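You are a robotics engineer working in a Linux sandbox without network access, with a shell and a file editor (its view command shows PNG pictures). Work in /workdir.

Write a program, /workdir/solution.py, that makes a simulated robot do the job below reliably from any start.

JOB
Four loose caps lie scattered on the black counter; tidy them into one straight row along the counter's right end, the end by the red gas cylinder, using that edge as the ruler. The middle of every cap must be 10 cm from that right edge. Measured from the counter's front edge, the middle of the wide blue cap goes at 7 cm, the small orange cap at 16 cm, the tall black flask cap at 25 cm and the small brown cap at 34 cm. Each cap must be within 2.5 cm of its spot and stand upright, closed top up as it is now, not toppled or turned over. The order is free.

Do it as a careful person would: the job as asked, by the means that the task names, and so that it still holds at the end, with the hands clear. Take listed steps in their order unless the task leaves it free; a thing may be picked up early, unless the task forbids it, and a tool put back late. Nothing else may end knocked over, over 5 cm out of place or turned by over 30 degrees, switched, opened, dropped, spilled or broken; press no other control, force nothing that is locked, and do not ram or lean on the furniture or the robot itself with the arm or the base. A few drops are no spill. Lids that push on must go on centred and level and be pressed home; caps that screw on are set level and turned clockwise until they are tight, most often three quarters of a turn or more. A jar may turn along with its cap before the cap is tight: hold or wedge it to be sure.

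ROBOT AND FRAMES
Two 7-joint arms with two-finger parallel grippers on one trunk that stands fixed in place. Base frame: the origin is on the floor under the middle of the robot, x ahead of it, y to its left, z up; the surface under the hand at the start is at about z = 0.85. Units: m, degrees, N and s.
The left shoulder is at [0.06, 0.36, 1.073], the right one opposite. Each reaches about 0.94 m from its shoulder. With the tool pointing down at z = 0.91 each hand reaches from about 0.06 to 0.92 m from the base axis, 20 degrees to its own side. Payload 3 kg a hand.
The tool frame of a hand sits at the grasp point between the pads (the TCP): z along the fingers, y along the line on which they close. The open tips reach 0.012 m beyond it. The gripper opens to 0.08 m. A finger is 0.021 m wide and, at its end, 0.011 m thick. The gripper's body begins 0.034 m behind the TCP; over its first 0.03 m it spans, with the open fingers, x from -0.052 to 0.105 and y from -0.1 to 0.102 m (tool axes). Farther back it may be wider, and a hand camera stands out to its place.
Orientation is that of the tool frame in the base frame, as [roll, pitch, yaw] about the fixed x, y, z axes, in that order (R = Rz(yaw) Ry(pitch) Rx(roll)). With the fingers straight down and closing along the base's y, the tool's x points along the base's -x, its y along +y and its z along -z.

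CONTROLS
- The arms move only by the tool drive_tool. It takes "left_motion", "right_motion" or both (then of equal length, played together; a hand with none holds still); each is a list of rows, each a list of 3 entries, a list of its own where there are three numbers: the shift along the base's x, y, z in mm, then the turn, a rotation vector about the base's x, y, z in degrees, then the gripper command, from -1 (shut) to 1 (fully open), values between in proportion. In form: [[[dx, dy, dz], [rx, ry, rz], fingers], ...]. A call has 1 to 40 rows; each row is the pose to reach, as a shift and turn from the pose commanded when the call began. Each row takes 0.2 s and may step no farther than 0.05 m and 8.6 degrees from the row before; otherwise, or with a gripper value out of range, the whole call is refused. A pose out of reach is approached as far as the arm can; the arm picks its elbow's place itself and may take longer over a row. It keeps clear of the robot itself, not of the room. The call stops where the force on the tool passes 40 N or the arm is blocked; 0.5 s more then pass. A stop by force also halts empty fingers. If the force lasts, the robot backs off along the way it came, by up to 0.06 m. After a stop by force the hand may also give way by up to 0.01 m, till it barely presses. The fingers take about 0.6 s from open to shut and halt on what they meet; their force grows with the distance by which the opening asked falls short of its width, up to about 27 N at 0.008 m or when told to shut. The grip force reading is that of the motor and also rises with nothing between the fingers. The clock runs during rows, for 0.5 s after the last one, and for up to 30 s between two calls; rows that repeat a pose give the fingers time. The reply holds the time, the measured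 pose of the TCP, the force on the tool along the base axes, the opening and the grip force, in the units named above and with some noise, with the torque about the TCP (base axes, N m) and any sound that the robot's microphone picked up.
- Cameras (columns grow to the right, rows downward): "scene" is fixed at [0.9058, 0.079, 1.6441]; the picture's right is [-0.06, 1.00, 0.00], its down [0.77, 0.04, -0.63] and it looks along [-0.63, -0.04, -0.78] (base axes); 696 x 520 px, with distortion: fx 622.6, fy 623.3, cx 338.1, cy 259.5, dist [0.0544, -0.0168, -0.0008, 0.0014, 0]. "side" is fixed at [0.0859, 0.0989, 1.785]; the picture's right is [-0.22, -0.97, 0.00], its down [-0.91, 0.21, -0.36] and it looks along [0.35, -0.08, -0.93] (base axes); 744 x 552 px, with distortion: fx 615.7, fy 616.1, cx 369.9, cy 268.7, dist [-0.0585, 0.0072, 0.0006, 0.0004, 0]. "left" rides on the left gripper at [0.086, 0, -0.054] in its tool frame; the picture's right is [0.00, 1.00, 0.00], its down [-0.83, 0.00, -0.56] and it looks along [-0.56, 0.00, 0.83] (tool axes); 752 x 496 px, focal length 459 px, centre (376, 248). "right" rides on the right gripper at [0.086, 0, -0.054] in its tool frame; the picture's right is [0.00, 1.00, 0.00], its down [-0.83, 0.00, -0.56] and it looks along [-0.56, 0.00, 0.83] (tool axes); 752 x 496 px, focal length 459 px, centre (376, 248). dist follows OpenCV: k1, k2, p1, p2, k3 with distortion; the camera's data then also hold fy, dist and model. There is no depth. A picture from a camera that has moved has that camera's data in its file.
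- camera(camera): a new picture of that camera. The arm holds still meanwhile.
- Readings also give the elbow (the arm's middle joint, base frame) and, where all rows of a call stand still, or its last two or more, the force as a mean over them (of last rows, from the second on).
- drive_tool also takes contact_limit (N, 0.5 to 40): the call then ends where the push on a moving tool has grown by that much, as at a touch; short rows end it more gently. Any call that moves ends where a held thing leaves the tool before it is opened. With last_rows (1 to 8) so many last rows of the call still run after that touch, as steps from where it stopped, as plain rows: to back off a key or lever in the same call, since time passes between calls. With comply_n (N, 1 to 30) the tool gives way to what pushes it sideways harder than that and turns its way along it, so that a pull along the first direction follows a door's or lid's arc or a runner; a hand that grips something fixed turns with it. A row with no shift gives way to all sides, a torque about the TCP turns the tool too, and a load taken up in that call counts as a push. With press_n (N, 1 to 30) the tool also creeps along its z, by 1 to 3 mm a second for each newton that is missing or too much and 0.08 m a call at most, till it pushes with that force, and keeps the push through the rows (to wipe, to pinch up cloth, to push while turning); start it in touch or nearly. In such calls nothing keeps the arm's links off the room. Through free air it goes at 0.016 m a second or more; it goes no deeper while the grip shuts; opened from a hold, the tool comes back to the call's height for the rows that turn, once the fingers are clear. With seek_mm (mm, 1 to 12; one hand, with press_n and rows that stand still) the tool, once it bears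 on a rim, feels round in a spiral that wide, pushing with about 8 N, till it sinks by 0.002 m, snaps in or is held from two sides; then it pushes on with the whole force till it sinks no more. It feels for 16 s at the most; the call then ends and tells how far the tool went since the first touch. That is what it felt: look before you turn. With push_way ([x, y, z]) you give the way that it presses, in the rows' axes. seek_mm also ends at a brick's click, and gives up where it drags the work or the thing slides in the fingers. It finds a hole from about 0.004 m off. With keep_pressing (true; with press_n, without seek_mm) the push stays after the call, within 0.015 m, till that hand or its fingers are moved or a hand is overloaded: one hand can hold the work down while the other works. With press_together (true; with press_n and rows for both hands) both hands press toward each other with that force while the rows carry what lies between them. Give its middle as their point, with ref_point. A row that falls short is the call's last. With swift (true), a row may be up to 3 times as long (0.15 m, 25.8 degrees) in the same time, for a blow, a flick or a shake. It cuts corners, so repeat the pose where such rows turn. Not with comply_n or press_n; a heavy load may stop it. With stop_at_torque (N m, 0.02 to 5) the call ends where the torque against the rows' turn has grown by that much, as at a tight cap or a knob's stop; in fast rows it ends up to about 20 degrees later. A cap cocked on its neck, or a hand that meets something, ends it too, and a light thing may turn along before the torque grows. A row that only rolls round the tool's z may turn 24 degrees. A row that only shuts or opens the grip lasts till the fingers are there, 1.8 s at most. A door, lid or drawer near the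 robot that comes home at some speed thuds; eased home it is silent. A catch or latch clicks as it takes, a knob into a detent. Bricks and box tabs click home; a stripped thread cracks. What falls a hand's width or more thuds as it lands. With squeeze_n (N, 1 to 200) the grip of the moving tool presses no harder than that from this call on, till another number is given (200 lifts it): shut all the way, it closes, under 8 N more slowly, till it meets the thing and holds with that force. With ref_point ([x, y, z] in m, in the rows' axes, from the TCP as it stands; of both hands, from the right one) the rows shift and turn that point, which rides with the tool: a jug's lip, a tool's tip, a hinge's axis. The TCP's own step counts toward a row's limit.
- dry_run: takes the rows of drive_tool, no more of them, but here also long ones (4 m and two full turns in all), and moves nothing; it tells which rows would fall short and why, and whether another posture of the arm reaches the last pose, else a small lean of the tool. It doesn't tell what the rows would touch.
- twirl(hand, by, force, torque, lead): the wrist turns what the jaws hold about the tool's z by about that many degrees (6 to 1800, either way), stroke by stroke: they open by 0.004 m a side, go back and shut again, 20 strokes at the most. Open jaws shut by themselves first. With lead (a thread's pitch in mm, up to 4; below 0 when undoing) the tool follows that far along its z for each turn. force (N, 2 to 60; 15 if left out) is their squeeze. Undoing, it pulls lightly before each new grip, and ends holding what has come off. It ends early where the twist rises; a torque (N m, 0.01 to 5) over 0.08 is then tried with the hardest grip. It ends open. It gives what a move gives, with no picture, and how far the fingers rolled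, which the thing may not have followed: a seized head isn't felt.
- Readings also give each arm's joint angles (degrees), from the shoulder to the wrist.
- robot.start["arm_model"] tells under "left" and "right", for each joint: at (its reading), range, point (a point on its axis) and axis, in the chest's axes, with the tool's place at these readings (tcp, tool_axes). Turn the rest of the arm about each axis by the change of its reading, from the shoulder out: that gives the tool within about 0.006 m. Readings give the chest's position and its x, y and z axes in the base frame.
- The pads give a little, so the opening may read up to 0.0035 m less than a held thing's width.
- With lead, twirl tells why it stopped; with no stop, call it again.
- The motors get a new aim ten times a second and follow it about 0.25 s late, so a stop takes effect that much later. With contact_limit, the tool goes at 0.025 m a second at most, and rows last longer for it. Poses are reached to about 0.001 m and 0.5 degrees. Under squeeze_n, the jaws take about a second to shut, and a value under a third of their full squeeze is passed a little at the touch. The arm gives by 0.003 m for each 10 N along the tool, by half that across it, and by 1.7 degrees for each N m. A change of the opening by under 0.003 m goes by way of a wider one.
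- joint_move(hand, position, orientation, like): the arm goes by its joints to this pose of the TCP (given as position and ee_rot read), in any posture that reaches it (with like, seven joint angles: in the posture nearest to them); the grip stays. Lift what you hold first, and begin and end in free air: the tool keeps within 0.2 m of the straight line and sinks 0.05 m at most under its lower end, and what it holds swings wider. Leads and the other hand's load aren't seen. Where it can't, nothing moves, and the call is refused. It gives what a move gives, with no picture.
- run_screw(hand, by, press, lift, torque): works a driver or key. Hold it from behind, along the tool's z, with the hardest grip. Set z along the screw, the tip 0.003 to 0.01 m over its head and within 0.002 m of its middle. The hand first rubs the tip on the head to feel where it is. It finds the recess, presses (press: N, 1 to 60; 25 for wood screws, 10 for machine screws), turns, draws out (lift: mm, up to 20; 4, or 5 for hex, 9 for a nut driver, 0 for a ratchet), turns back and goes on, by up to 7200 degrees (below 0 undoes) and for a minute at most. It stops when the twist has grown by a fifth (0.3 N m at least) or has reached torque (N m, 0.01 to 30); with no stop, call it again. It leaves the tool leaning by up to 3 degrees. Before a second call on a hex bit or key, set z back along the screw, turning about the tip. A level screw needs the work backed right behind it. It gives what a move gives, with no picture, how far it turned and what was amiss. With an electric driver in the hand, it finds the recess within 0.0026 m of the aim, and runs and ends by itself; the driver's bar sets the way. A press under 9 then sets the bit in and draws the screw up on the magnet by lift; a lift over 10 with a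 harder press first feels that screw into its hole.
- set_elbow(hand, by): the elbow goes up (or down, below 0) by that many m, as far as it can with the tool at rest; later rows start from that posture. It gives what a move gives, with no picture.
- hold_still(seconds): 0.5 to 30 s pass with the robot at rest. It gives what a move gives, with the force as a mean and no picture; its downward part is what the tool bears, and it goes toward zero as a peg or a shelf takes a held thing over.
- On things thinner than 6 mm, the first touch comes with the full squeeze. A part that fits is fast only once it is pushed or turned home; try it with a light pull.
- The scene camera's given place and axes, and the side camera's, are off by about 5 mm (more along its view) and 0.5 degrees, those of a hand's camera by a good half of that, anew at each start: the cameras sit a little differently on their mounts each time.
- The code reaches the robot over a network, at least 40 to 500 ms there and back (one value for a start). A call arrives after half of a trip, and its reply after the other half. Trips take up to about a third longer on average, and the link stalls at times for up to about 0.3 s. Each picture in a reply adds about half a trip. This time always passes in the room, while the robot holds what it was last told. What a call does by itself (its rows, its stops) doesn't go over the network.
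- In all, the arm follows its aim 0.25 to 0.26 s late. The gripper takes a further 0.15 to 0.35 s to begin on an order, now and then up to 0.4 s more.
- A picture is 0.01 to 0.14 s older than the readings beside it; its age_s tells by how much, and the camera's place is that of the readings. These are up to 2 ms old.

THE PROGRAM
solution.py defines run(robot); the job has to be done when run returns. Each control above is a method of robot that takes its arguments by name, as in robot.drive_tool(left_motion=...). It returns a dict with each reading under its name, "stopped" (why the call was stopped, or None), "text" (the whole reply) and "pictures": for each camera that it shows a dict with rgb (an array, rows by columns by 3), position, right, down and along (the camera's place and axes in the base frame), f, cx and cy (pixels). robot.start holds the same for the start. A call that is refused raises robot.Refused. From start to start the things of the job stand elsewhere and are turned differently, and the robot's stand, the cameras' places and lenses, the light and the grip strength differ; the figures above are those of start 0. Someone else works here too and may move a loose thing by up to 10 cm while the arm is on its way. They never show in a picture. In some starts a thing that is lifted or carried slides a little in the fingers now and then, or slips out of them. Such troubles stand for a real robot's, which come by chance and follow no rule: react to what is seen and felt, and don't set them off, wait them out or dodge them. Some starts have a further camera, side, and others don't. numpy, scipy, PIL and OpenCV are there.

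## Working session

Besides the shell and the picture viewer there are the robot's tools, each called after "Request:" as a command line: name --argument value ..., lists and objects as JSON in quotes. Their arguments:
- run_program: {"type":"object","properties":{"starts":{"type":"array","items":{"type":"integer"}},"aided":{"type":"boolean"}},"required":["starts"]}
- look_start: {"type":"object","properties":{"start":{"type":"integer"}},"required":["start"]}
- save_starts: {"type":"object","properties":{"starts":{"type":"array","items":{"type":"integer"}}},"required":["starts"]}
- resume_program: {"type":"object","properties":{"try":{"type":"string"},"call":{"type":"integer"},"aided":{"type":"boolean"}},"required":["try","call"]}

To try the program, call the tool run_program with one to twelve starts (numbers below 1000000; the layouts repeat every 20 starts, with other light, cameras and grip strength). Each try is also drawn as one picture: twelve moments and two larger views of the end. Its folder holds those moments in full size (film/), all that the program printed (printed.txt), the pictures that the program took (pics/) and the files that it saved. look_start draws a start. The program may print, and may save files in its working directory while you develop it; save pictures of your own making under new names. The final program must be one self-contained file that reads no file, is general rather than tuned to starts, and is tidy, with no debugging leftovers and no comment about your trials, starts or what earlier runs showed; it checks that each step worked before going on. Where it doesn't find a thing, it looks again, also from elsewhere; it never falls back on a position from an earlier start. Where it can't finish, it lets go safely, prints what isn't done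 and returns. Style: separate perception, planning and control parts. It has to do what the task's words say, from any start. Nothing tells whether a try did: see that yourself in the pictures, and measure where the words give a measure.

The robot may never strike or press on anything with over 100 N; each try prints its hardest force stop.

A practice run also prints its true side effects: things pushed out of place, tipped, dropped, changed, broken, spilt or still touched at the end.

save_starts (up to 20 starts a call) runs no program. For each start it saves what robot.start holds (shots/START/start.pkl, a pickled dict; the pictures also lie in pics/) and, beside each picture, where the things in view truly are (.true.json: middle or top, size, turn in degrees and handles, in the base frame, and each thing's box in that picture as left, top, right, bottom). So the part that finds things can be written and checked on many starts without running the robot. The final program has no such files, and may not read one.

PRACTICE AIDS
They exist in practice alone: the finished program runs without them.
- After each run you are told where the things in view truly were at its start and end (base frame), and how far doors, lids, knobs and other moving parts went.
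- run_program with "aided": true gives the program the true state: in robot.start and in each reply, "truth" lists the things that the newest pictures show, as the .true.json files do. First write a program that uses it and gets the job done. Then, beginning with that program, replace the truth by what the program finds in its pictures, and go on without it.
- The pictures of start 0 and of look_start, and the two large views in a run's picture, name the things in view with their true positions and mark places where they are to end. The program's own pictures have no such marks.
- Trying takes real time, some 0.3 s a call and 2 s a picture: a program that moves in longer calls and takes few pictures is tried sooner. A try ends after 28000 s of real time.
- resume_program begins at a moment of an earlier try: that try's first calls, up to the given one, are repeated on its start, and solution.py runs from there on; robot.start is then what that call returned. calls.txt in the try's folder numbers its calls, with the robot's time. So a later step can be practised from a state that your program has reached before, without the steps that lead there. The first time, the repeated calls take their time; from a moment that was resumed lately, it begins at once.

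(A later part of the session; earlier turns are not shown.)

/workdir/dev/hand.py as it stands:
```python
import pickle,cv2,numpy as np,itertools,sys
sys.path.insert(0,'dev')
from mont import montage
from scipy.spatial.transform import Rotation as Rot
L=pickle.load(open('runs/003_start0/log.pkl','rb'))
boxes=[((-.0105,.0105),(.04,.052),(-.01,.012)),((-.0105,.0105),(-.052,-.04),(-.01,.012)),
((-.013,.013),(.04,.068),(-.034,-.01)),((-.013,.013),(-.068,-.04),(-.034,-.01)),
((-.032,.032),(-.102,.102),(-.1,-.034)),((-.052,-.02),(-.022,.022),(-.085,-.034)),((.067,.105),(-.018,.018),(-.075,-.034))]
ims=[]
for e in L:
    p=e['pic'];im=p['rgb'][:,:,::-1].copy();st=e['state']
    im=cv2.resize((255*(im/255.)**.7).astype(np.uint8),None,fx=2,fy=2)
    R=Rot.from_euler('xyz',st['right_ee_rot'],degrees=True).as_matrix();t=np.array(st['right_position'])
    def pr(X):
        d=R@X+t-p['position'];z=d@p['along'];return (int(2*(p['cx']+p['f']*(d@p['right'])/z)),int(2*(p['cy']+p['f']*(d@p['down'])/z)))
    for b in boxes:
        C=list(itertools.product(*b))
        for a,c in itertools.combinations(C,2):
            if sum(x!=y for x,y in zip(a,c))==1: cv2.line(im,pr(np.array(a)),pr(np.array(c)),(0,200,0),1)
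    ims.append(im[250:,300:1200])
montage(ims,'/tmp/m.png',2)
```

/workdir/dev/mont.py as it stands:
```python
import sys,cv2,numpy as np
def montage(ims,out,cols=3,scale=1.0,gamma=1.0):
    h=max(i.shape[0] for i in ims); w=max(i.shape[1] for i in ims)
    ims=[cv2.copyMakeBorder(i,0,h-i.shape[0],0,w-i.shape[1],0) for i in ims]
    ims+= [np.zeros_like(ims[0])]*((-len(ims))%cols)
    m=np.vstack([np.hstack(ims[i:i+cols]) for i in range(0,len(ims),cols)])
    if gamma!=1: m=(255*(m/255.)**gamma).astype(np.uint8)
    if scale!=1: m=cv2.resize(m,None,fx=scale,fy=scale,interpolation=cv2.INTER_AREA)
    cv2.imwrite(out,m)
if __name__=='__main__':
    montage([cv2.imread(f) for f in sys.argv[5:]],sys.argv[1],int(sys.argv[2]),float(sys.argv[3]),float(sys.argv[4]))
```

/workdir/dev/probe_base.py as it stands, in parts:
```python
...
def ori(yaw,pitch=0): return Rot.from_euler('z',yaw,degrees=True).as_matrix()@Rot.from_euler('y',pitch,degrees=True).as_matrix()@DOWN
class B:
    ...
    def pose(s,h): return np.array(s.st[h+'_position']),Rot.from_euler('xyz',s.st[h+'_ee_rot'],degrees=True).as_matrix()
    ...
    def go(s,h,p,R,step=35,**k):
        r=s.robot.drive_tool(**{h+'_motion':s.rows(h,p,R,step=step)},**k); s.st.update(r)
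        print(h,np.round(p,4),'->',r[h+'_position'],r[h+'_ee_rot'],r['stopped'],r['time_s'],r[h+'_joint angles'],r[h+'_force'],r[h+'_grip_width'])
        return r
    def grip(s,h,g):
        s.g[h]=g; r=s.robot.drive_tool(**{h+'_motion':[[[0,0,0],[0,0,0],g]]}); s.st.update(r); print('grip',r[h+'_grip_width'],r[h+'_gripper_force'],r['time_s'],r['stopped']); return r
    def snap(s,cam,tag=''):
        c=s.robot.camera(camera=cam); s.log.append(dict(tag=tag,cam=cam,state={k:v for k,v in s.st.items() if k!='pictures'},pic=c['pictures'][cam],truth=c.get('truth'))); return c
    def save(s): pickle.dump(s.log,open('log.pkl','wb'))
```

View /tmp/m.png

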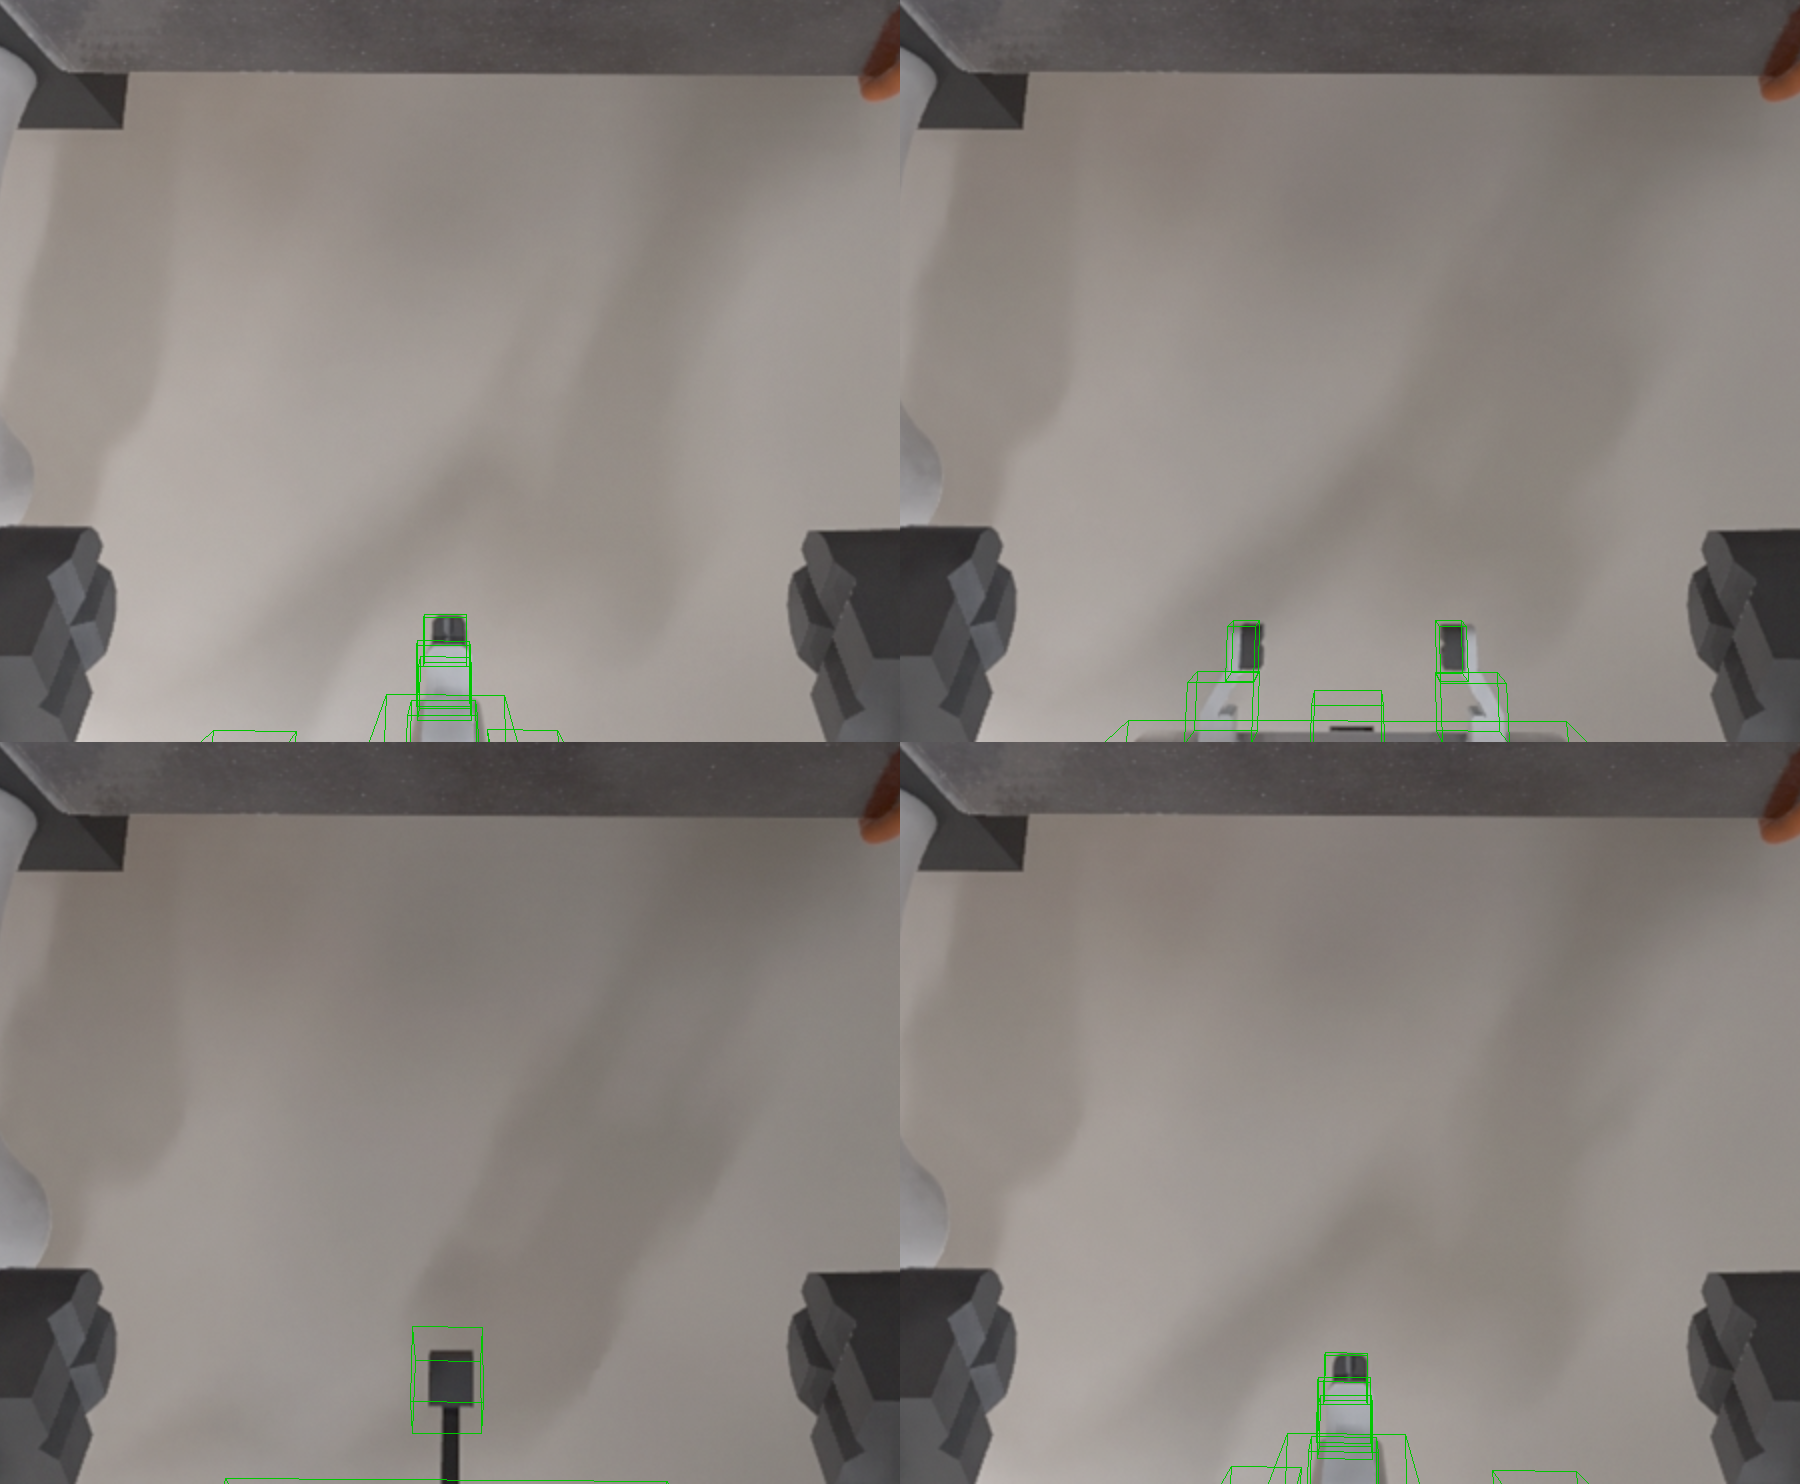

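```bash
cd /workdir; cat dev/probe_base.py > solution.py; cat >> solution.py <<'EOF'
def run(robot):
    b=B(robot)
    b.go('right',[0.48,-0.10,1.05],ori(0))
    b.go('left',[0.48,0.20,1.14],ori(-90,-50))
    b.snap('left')
    b.go('right',[0.48,-0.08,1.05],ori(90)); b.snap('left')
    b.go('right',[0.48,-0.04,1.12],ori(90,-70)); b.snap('left')
    b.go('right',[0.48,-0.10,1.05],ori(90)); b.go('right',[0.48,-0.10,1.05],ori(180)); b.snap('left')
    b.save()
EOF
```

```text
(no output)
```

Request:
run_program --starts '[0]' --aided true

```text
start 0: the program ran to its end; ended at 23 s after 10 calls; force stops 0; side effects: none; picture: runs/004_start0/film.png
truly, at the start (base frame, m): lid middle [0.45, 0.04, 0.859], turned -90.0 degrees; right counter end top [0.45, -0.02, 0.85], turned -90.0 degrees; flask cup middle [0.32, 0.18, 0.883], turned -90.0 degrees; lid middle [0.33, 0.29, 0.859], turned -90.0 degrees; lid middle [0.34, 0.06, 0.863], turned -90.0 degrees; right pan support middle [0.615, 0.279, 0.953], turned -92.0 degrees; right burner knob middle [0.437, 0.297, 0.906], turned to 0.0 degrees (shut 0.0, open 165.0); gas stove middle [0.609, 0.406, 0.906], turned -92.0 degrees; left pan support middle [0.623, 0.549, 0.953], turned -92.0 degrees; gas hose middle [0.729, -0.189, 0.743]
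truly, at the end (base frame, m): lid middle [0.45, 0.04, 0.859], turned -90.0 degrees; right counter end top [0.45, -0.02, 0.85], turned -90.0 degrees; flask cup middle [0.32, 0.18, 0.883], turned -90.0 degrees; lid middle [0.33, 0.29, 0.859], turned -90.0 degrees; lid middle [0.34, 0.06, 0.863], turned -90.0 degrees; right pan support middle [0.615, 0.279, 0.953], turned -92.0 degrees; right burner knob middle [0.437, 0.297, 0.906], turned to 0.0 degrees (shut 0.0, open 165.0); gas stove middle [0.609, 0.406, 0.906], turned -92.0 degrees; gas hose middle [0.729, -0.189, 0.743]; left pan support middle [0.623, 0.549, 0.953], turned -92.0 degrees
truly, parts that move: right burner knob turns from 0 (shut) to 165 (open) degrees: 0 at the start, 0 to 0 on the way, 0 at the end
right [ 0.48 -0.1   1.05] -> [0.4792, -0.1014, 1.0513] [-180.0, 0.0, -180.0] None 2.4 [21.8, -8.2, 9.6, 131.0, 1.6, 57.1, 30.5] [-0.4, 0.2, -0.4] 0.0802
left [0.48 0.2  1.14] -> [0.4802, 0.201, 1.1397] [-180.0, 50.2, 90.0] None 6.5 [32.2, -24.8, -25.3, 140.3, 45.4, 62.6, -103.6] [-0.6, 0.5, -0.2] 0.0799
right [ 0.48 -0.08  1.05] -> [0.4806, -0.0779, 1.0486] [179.8, -0.2, -90.1] None 10.7 [26.9, -5.5, 6.8, 128.3, 0.7, 57.4, -56.6] [-0.6, 0.5, -0.2] 0.0802
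right [ 0.48 -0.04  1.12] -> [0.4807, -0.0414, 1.1201] [-179.6, 69.9, -89.8] None 14.5 [34.6, -12.1, -11.7, 138.8, 84.7, 58.2, -121.8] [-0.8, -0.3, 0.1] 0.0802
right [ 0.48 -0.1   1.05] -> [0.4789, -0.0989, 1.0505] [180.0, 0.3, -90.0] None 18.3 [24.6, -8.0, 7.0, 131.0, 1.4, 56.8, -59.2] [-0.6, -0.1, -0.4] 0.0802
right [ 0.48 -0.1   1.05] -> [0.481, -0.1007, 1.0496] [-179.8, -0.1, -0.1] None 22.2 [29.6, -7.7, 2.0, 130.9, 0.5, 56.7, -148.7] [-0.1, 0.6, 0.5] 0.0802
```

```bash
cd /workdir; sed -i 's/003_start0/004_start0/; s/im\[250:,300:1200\]/im[300:,350:1150]/' dev/hand.py; python3 dev/hand.py
```

```text
(no output)
```

View /tmp/m.png

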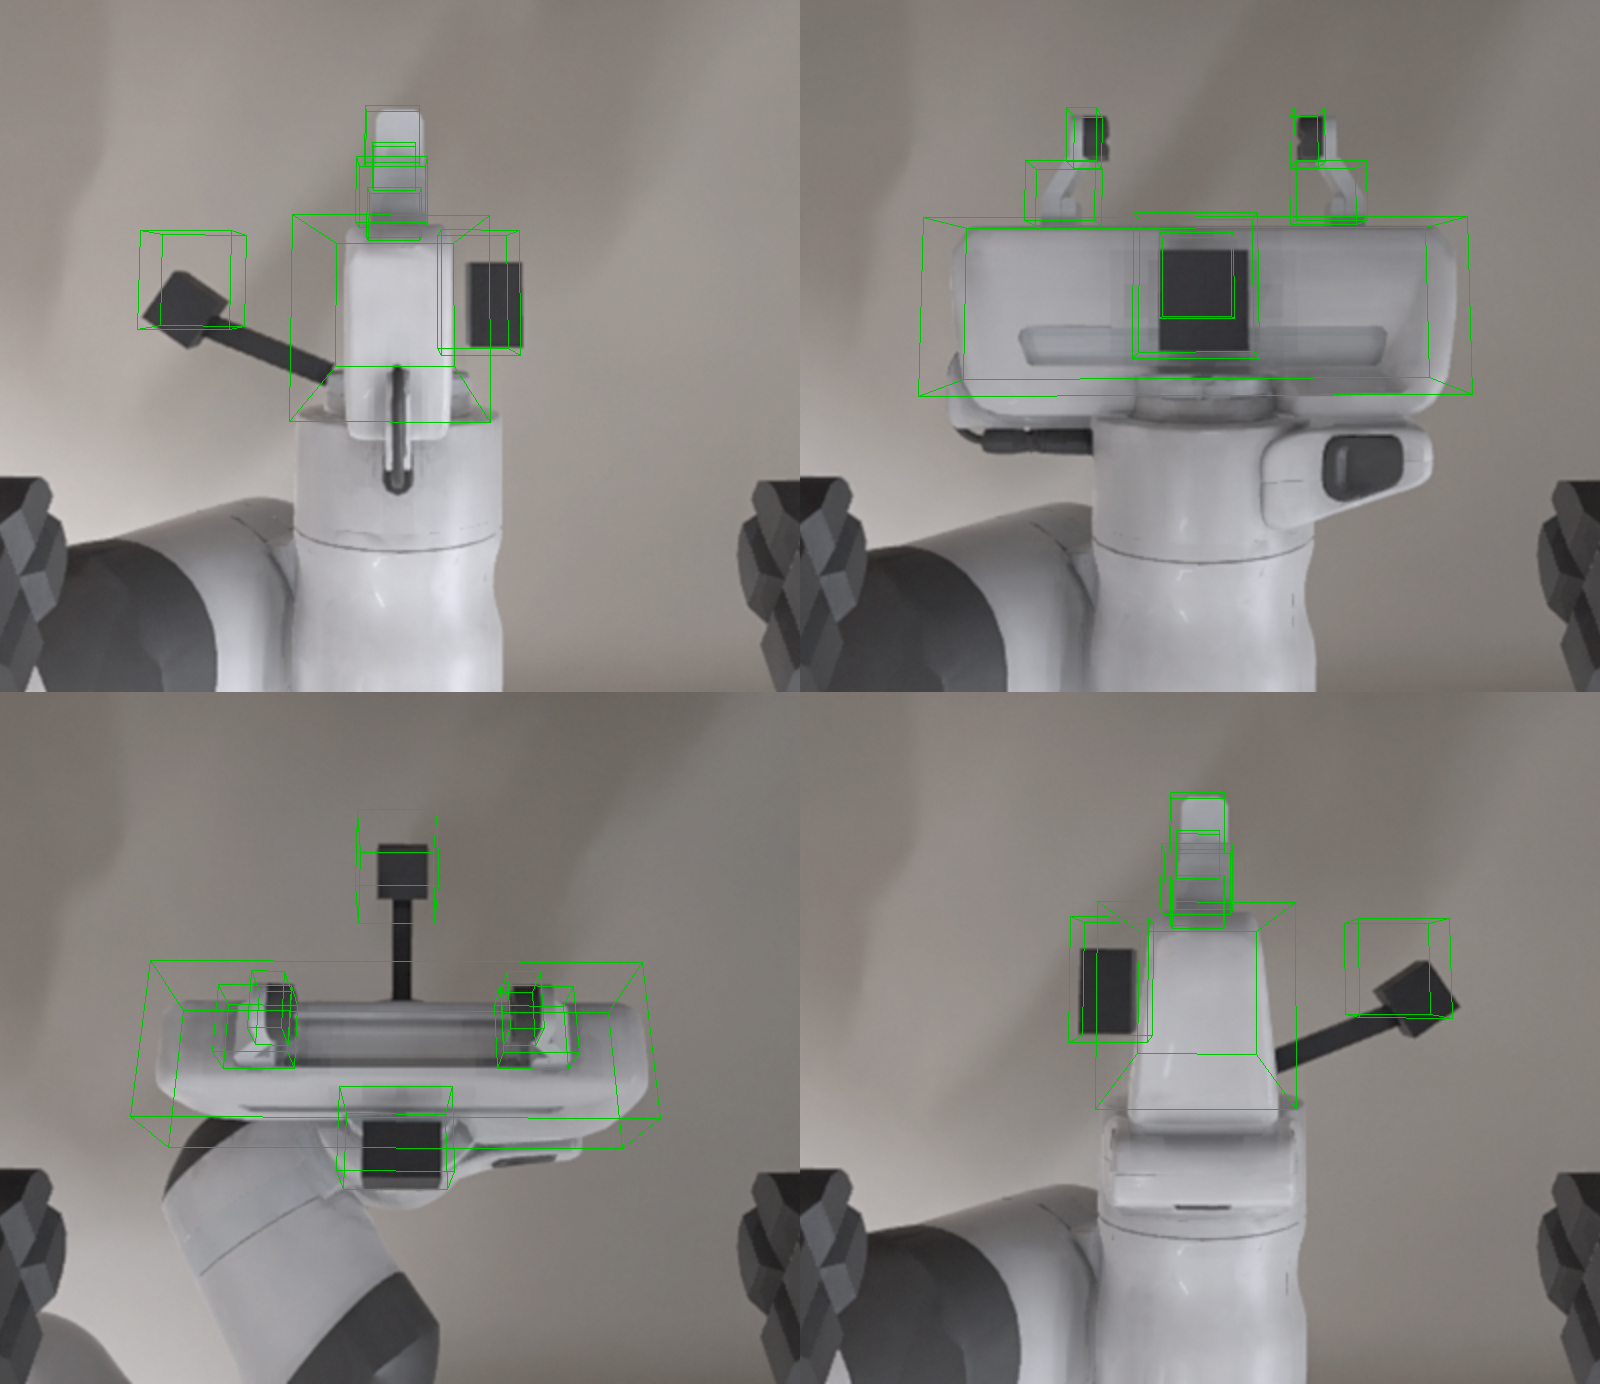

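```bash
cd /workdir; cat dev/probe_base.py > solution.py; cat >> solution.py <<'EOF'
def caps(truth,prev):
    out={}
    small=[]
    for t in truth:
        if t['name']=='flask cup': out['black']=t
        elif t['name']=='lid':
            if max(t['size'])>.05: out['blue']=t
            else: small.append(t)
    return out,small
def run(robot):
    b=B(robot); h='right'
    b.go('left',[0.28,0.62,1.25],ori(0),step=45)
    T=[]
    for p,yaw,pitch in [([0.38,0.14,1.20],0,18),([0.38,-0.14,1.22],0,22),([0.45,-0.04,1.2],90,10),([0.48,0.02,1.2],180,10)]:
        b.go(h,p,ori(yaw,pitch),step=45); T+=b.snap(h,'survey')['truth']
    e=[t for t in T if t['name']=='right counter end'][0]['top']
    O=np.array([e[0]-0.2,e[1]-0.13])
    def P(u,v,z): return [O[0]+u,O[1]+v,z]
    b.go(h,P(.2,.19,1.05),ori(90))
    for name,src,dst,yaw,pitch,zg,top,via in [('brown',(.2,.19),(.34,.1),90,0,.866,.868,[]),('blue',(.09,.21),(.07,.1),90,0,.868,.876,[]),('black',(.07,.33),(.25,.1),70,0,.895,.916,[(.1,.2)]),('orange',(.08,.44),(.16,.1),0,-10,.866,.868,[(.09,.22)])]:
        p0,_=b.pose(h)
        b.go(h,P(*src,max(top+.09,.98)),ori(yaw,pitch))
        tr=b.snap(h,'close '+name)['truth']
        c=[t for t in tr if t['name'] in('lid','flask cup') and abs(t['foot_top_z'][1]-top)<.004]
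        c=sorted(c,key=lambda t:np.linalg.norm(np.array(t['centre'][:2])-P(*src,0)[:2]))
        print(name,c[:1])
        if not c or np.linalg.norm(np.array(c[0]['centre'][:2])-P(*src,0)[:2])>.003: print('MOVED',name,tr); continue
        b.go(h,P(*src,top+.025),ori(yaw,pitch),step=25)
        r=b.go(h,P(*src,zg),ori(yaw,pitch),contact_limit=6)
        tr=b.snap(h,'around '+name)['truth']; print([t for t in tr if t['name'] in('lid','flask cup')])
        r=b.grip(h,-1)
        ok=r['right_grip_width']>.02
        if ok:
            r=b.go(h,P(*src,zg+.03),ori(yaw,pitch),step=12); print(r['text'].split('\n')[-1]); ok=not r['stopped']
        if ok:
            for v in via+[dst]:
                r=b.go(h,P(*v,zg+.03),ori(yaw,pitch),step=20); ok=not r['stopped']
                if not ok: break
        if ok:
            tr=b.snap(h,'held '+name)['truth']; print([t for t in tr if t['name'] in('lid','flask cup')])
            r=b.go(h,P(*dst,zg-.004),ori(yaw,pitch),step=10,contact_limit=3)
        else: print('LOST',r['text'])
        b.grip(h,1)
        p0,_=b.pose(h)
        b.go(h,[p0[0],p0[1],max(top+.09,.98)],ori(yaw,pitch),step=25)
        tr=b.snap(h,'after '+name)['truth']; print([t for t in tr if t['name'] in('lid','flask cup')])
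    b.go(h,P(.16,.13,1.15),ori(0,18)); b.snap(h,'final')
    b.save()
EOF
```

```text
(no output)
```

Request:
run_program --starts '[0,1,2,3,4,5,6,7,8,9,10,11]' --aided true

```text
start 0: the program ran to its end; ended at 118 s after 64 calls; force stops 0; side effects: none; picture: runs/005_start0/film.png
truly, at the start (base frame, m): lid middle [0.45, 0.04, 0.859], turned -90.0 degrees; right counter end top [0.45, -0.02, 0.85], turned -90.0 degrees; flask cup middle [0.32, 0.18, 0.883], turned -90.0 degrees; lid middle [0.33, 0.29, 0.859], turned -90.0 degrees; lid middle [0.34, 0.06, 0.863], turned -90.0 degrees; right pan support middle [0.615, 0.279, 0.953], turned -92.0 degrees; right burner knob middle [0.437, 0.297, 0.906], turned to 0.0 degrees (shut 0.0, open 165.0); gas stove middle [0.609, 0.406, 0.906], turned -92.0 degrees; left pan support middle [0.623, 0.549, 0.953], turned -92.0 degrees; gas hose middle [0.729, -0.189, 0.743]
truly, at the end (base frame, m): lid middle [0.591, -0.048, 0.859], turned -90.0 degrees; right counter end top [0.45, -0.02, 0.85], turned -90.0 degrees; flask cup middle [0.456, 0.028, 0.883], turned -84.0 degrees; lid middle [0.411, -0.052, 0.859], turned -90.0 degrees; lid middle [0.32, -0.05, 0.863], turned -90.0 degrees; right burner knob middle [0.437, 0.297, 0.906], turned to 0.0 degrees (shut 0.0, open 165.0); right pan support middle [0.615, 0.279, 0.953], turned -92.0 degrees
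truly, parts that move: right burner knob turns from 0 (shut) to 165 (open) degrees: 0 at the start, 0 to 0 on the way, 0 at the end; right pantry cupboard door turns from 0 (shut) to 108 (open) degrees: 0 at the start, 0 to 0 on the way, 0 at the end; gas regulator switch turns from 0 (shut) to 90 (open) degrees: 90 at the start, 90 to 90 on the way, 90 at the end
 'yaw': -90.0, 'tilt': 0, 'foot_top_z': [0.85, 0.868]}, {'name': 'lid', 'centre': [0.32, -0.05, 0.863], 'size': [0.066, 0.065, 0.026], 'yaw': -90.0, 'tilt': 0, 'foot_top_z': [0.85, 0.876]}]
grip 0.0383 27.0 100.0 None
right [0.33  0.29  0.896] -> [0.3308, 0.2892, 0.8954] [-179.8, 9.9, -180.0] None 101.9 [57.1, 37.8, 14.4, 92.1, -23.8, 49.9, 83.6] [0.1, 0.3, 0.6] 0.0383
chest axes: [[1.0, 0.0, 0.0], [0.0, 1.0, 0.0], [0.0, 0.0, 1.0]]
right [0.34  0.07  0.896] -> [0.3405, 0.0718, 0.8954] [179.9, 10.0, -180.0] None 105.4 [44.3, 9.6, 13.2, 137.4, -21.7, 29.5, 75.8] [1.1, -0.9, -0.8] 0.0383
right [ 0.41  -0.05   0.896] -> [0.41, -0.051, 0.8976] [179.9, 10.0, -179.9] None 108.3 [34.0, 2.1, 7.3, 148.3, -17.5, 23.1, 57.0] [0.0, 0.3, 0.4] 0.0383
[{'name': 'lid', 'centre': [0.591, -0.048, 0.859], 'size': [0.039, 0.039, 0.018], 'yaw': -90.0, 'tilt': 0, 'foot_top_z': [0.85, 0.868]}, {'name': 'flask cup', 'centre': [0.456, 0.028, 0.883], 'size': [0.074, 0.072, 0.066], 'yaw': -84.0, 'tilt': 0, 'foot_top_z': [0.85, 0.916]}, {'name': 'lid', 'centre': [0.41, -0.051, 0.89], 'size': [0.039, 0.039, 0.018], 'yaw': -90.0, 'tilt': 0, 'foot_top_z': [0.881, 0.899]}, {'name': 'lid', 'centre': [0.32, -0.05, 0.863], 'size': [0.066, 0.065, 0.026], 'yaw': -90.0, 'tilt': 0, 'foot_top_z': [0.85, 0.876]}]
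right [ 0.41  -0.05   0.862] -> [0.4096, -0.0494, 0.8856] [180.0, 10.0, -179.9] stopped in row 3 (right hand): the force on the tool changed by as much as was asked; the commanded pose now lies on the row's line, as far along as the tool got 110.7 [34.1, 4.1, 7.1, 148.1, -19.5, 21.5, 58.8] [-0.3, 0.4, 0.4] 0.0383
grip 0.0798 0.0 112.8 None
right [ 0.4096 -0.0495  0.98  ] -> [0.4093, -0.0516, 0.9803] [179.9, 10.0, -179.9] None 114.9 [34.7, -9.4, 8.2, 146.2, -9.1, 36.1, 49.8] [0.1, 0.8, -1.0] 0.0798
[{'name': 'lid', 'centre': [0.591, -0.048, 0.859], 'size': [0.039, 0.039, 0.018], 'yaw': -90.0, 'tilt': 0, 'foot_top_z': [0.85, 0.868]}, {'name': 'flask cup', 'centre': [0.456, 0.028, 0.883], 'size': [0.074, 0.072, 0.066], 'yaw': -84.0, 'tilt': 0, 'foot_top_z': [0.85, 0.916]}, {'name': 'lid', 'centre': [0.411, -0.052, 0.859], 'size': [0.039, 0.039, 0.018], 'yaw': -90.0, 'tilt': 0, 'foot_top_z': [0.85, 0.868]}, {'name': 'lid', 'centre': [0.32, -0.05, 0.863], 'size': [0.066, 0.065, 0.026], 'yaw': -90.0, 'tilt': 0, 'foot_top_z': [0.85, 0.876]}]
right [ 0.41 -0.02  1.15] -> [0.4107, -0.0175, 1.148] [-179.5, -18.0, 179.9] None 117.8 [35.4, -3.7, 4.2, 109.8, 11.2, 88.4, 37.8] [-0.2, -0.2, 0.4] 0.0798

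start 1: the program ran to its end; ended at 113 s after 61 calls; force stops 0; side effects: none; picture: runs/005_start1/film.png
truly, at the start (base frame, m): lid middle [0.5, 0.04, 0.859], turned -90.0 degrees; right counter end top [0.5, -0.02, 0.85], turned -90.0 degrees; flask cup middle [0.37, 0.18, 0.883], turned -90.0 degrees; lid middle [0.38, 0.29, 0.859], turned -90.0 degrees; lid middle [0.39, 0.06, 0.863], turned -90.0 degrees; right burner knob middle [0.487, 0.297, 0.906], turned to 0.0 degrees (shut 0.0, open 165.0); right pan support middle [0.665, 0.279, 0.953], turned -92.0 degrees; gas stove middle [0.659, 0.406, 0.906], turned -92.0 degrees; left burner knob middle [0.495, 0.566, 0.906], turned to 0.0 degrees (shut 0.0, open 165.0); left pan support middle [0.673, 0.549, 0.953], turned -92.0 degrees; gas hose middle [0.779, -0.189, 0.743]
truly, at the end (base frame, m): lid middle [0.64, -0.051, 0.859], turned -90.0 degrees; right counter end top [0.5, -0.02, 0.85], turned -90.0 degrees; flask cup middle [0.547, 0.0, 0.883], turned -52.0 degrees; lid middle [0.394, 0.146, 0.859], turned -80.0 degrees; lid middle [0.37, -0.05, 0.863], turned -90.0 degrees; right burner knob middle [0.487, 0.297, 0.906], turned to 0.0 degrees (shut 0.0, open 165.0); left burner knob middle [0.495, 0.566, 0.906], turned to 0.0 degrees (shut 0.0, open 165.0); right pan support middle [0.665, 0.279, 0.953], turned -92.0 degrees
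truly, parts that move: right burner knob turns from 0 (shut) to 165 (open) degrees: 0 at the start, 0 to 0 on the way, 0 at the end; left burner knob turns from 0 (shut) to 165 (open) degrees: 0 at the start, 0 to 0 on the way, 0 at the end; gas regulator switch turns from 0 (shut) to 90 (open) degrees: 90 at the start, 90 to 90 on the way, 90 at the end
 0.859], 'size': [0.039, 0.039, 0.018], 'yaw': -90.0, 'tilt': 0, 'foot_top_z': [0.85, 0.868]}, {'name': 'lid', 'centre': [0.37, -0.05, 0.863], 'size': [0.066, 0.065, 0.026], 'yaw': -90.0, 'tilt': 0, 'foot_top_z': [0.85, 0.876]}]
grip 0.0385 26.2 100.0 None
right [0.38  0.29  0.896] -> [0.3807, 0.2898, 0.8951] [-179.9, 10.1, 179.8] None 101.9 [56.6, 40.8, 11.0, 86.6, -21.4, 50.9, 78.3] [-0.1, 0.4, 0.6] 0.0385
chest axes: [[1.0, 0.0, 0.0], [0.0, 1.0, 0.0], [0.0, 0.0, 1.0]]
right [0.39  0.07  0.896] -> [0.3887, 0.0819, 0.8959] [179.6, 10.0, -179.8] stopped in row 12 (right hand): the held thing left the tool; the commanded pose is now the measured one 105.0 [44.1, 14.1, 9.9, 130.8, -20.3, 30.5, 70.3] [0.4, -1.4, -0.3] 0.0
LOST time_s: 105.0
left_position: [0.2805, 0.6183, 1.2516]
left_ee_rot: [180.0, 0.0, 179.9]
left_force: [-0.4, -0.6, 1.3]
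left_torque: [0.11, 0.01, -0.04]
left_grip_width: 0.0799
left_gripper_force: 0.0
left_joint angles: [-15.1, -42.7, -22.3, 127.2, -14.9, 93.2, -32.7]
left_elbow: [-0.1018, 0.351, 1.3567]
right_position: [0.3887, 0.0819, 0.8959]
right_ee_rot: [179.6, 10.0, -179.8]
right_force: [0.4, -1.4, -0.3]
right_torque: [0.01, 0.0, 0.05]
right_grip_width: 0.0
right_gripper_force: 20.5
right_joint angles: [44.1, 14.1, 9.9, 130.8, -20.3, 30.5, 70.3]
right_elbow: [0.1603, -0.2438, 1.3593]
right joints allow a turn about the tool's z of: [50.0, -300.0]
chest position: [-0.0001, -0.0006, 1.0729]
chest axes: [[1.0, -0.0001, 0.0], [0.0001, 1.0, 0.0007], [0.0, -0.0007, 1.0]]
stopped in row 12 (right hand): the held thing left the tool; the commanded pose is now the measured one
grip 0.0801 0.0 106.9 None
right [0.3883 0.0832 0.98  ] -> [0.3892, 0.0822, 0.9797] [-180.0, 9.8, 179.9] None 109.0 [42.9, 4.9, 12.0, 128.6, -13.7, 41.7, 64.8] [0.1, 0.0, 0.1] 0.0801
[{'name': 'lid', 'centre': [0.64, -0.051, 0.859], 'size': [0.039, 0.039, 0.018], 'yaw': -90.0, 'tilt': 0, 'foot_top_z': [0.85, 0.868]}, {'name': 'flask cup', 'centre': [0.547, 0.0, 0.883], 'size': [0.074, 0.072, 0.066], 'yaw': -52.0, 'tilt': 0, 'foot_top_z': [0.85, 0.916]}, {'name': 'lid', 'centre': [0.394, 0.146, 0.859], 'size': [0.039, 0.039, 0.018], 'yaw': -80.0, 'tilt': 0, 'foot_top_z': [0.85, 0.868]}, {'name': 'lid', 'centre': [0.37, -0.05, 0.863], 'size': [0.066, 0.065, 0.026], 'yaw': -90.0, 'tilt': 0, 'foot_top_z': [0.85, 0.876]}]
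right [ 0.46 -0.02  1.15] -> [0.4594, -0.0205, 1.1497] [179.8, -17.6, -179.7] None 112.1 [32.0, 2.4, 4.4, 102.1, 10.2, 89.8, 34.8] [0.8, -0.6, 0.6] 0.0801

start 2: the program ran to its end; ended at 115 s after 66 calls; force stops 0; side effects: none; picture: runs/005_start2/film.png
truly, at the start (base frame, m): lid middle [0.5, -0.01, 0.859], turned -90.0 degrees; right counter end top [0.5, -0.07, 0.85], turned -90.0 degrees; flask cup middle [0.37, 0.13, 0.883], turned -90.0 degrees; lid middle [0.38, 0.24, 0.859], turned -90.0 degrees; lid middle [0.39, 0.01, 0.863], turned -90.0 degrees; right pan support middle [0.665, 0.229, 0.953], turned -92.0 degrees; gas stove middle [0.659, 0.356, 0.906], turned -92.0 degrees; right burner knob middle [0.487, 0.247, 0.906], turned to 0.0 degrees (shut 0.0, open 165.0); left pan support middle [0.673, 0.499, 0.953], turned -92.0 degrees
truly, at the end (base frame, m): lid middle [0.64, -0.1, 0.859], turned -90.0 degrees; right counter end top [0.5, -0.07, 0.85], turned -90.0 degrees; flask cup middle [0.55, -0.099, 0.883], turned -90.0 degrees; lid middle [0.46, -0.1, 0.859], turned -90.0 degrees; lid middle [0.37, -0.102, 0.863], turned -89.0 degrees; right burner knob middle [0.487, 0.247, 0.906], turned to 0.0 degrees (shut 0.0, open 165.0); right pan support middle [0.665, 0.229, 0.953], turned -92.0 degrees; left burner knob middle [0.495, 0.516, 0.906], turned to 0.0 degrees (shut 0.0, open 165.0)
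truly, parts that move: right burner knob turns from 0 (shut) to 165 (open) degrees: 0 at the start, 0 to 0 on the way, 0 at the end; gas regulator switch turns from 0 (shut) to 90 (open) degrees: 90 at the start, 90 to 90 on the way, 90 at the end; left burner knob turns from 0 (shut) to 165 (open) degrees: 0 at the start, 0 to 0 on the way, 0 at the end
, 'yaw': -90.0, 'tilt': 0, 'foot_top_z': [0.85, 0.868]}, {'name': 'lid', 'centre': [0.37, -0.102, 0.863], 'size': [0.066, 0.065, 0.026], 'yaw': -89.0, 'tilt': 0, 'foot_top_z': [0.85, 0.876]}]
grip 0.0383 29.5 96.8 None
right [0.38  0.24  0.896] -> [0.381, 0.2398, 0.8947] [-179.8, 10.0, -180.0] None 98.6 [50.5, 33.7, 14.6, 99.5, -24.1, 45.8, 79.0] [-0.5, 0.2, -0.2] 0.0383
chest axes: [[1.0, 0.0, 0.0], [0.0, 1.0, 0.0], [0.0, 0.0, 1.0]]
right [0.39  0.02  0.896] -> [0.3901, 0.0199, 0.8967] [-180.0, 10.0, 180.0] None 101.9 [36.6, 7.5, 12.5, 140.6, -20.6, 26.9, 66.9] [-0.9, -0.1, -0.1] 0.0383
right [ 0.46  -0.1    0.896] -> [0.4591, -0.1003, 0.8951] [-180.0, 10.0, 180.0] None 104.7 [26.3, 3.6, 6.4, 147.2, -15.9, 21.5, 47.1] [1.2, -0.5, -0.4] 0.0383
[{'name': 'lid', 'centre': [0.64, -0.1, 0.859], 'size': [0.039, 0.039, 0.018], 'yaw': -90.0, 'tilt': 0, 'foot_top_z': [0.85, 0.868]}, {'name': 'flask cup', 'centre': [0.55, -0.099, 0.883], 'size': [0.074, 0.072, 0.066], 'yaw': -90.0, 'tilt': 0, 'foot_top_z': [0.85, 0.916]}, {'name': 'lid', 'centre': [0.459, -0.1, 0.888], 'size': [0.039, 0.039, 0.018], 'yaw': -90.0, 'tilt': 0, 'foot_top_z': [0.879, 0.897]}, {'name': 'lid', 'centre': [0.37, -0.102, 0.863], 'size': [0.066, 0.065, 0.026], 'yaw': -89.0, 'tilt': 0, 'foot_top_z': [0.85, 0.876]}]
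right [ 0.46  -0.1    0.862] -> [0.4599, -0.1004, 0.8664] [-180.0, 10.0, 180.0] stopped in row 5 (right hand): the force on the tool changed by as much as was asked; the commanded pose now lies on the row's line, as far along as the tool got 107.4 [26.7, 8.3, 5.1, 146.9, -20.4, 17.3, 50.7] [-0.6, 0.4, 0.4] 0.0383
grip 0.0798 0.0 109.5 None
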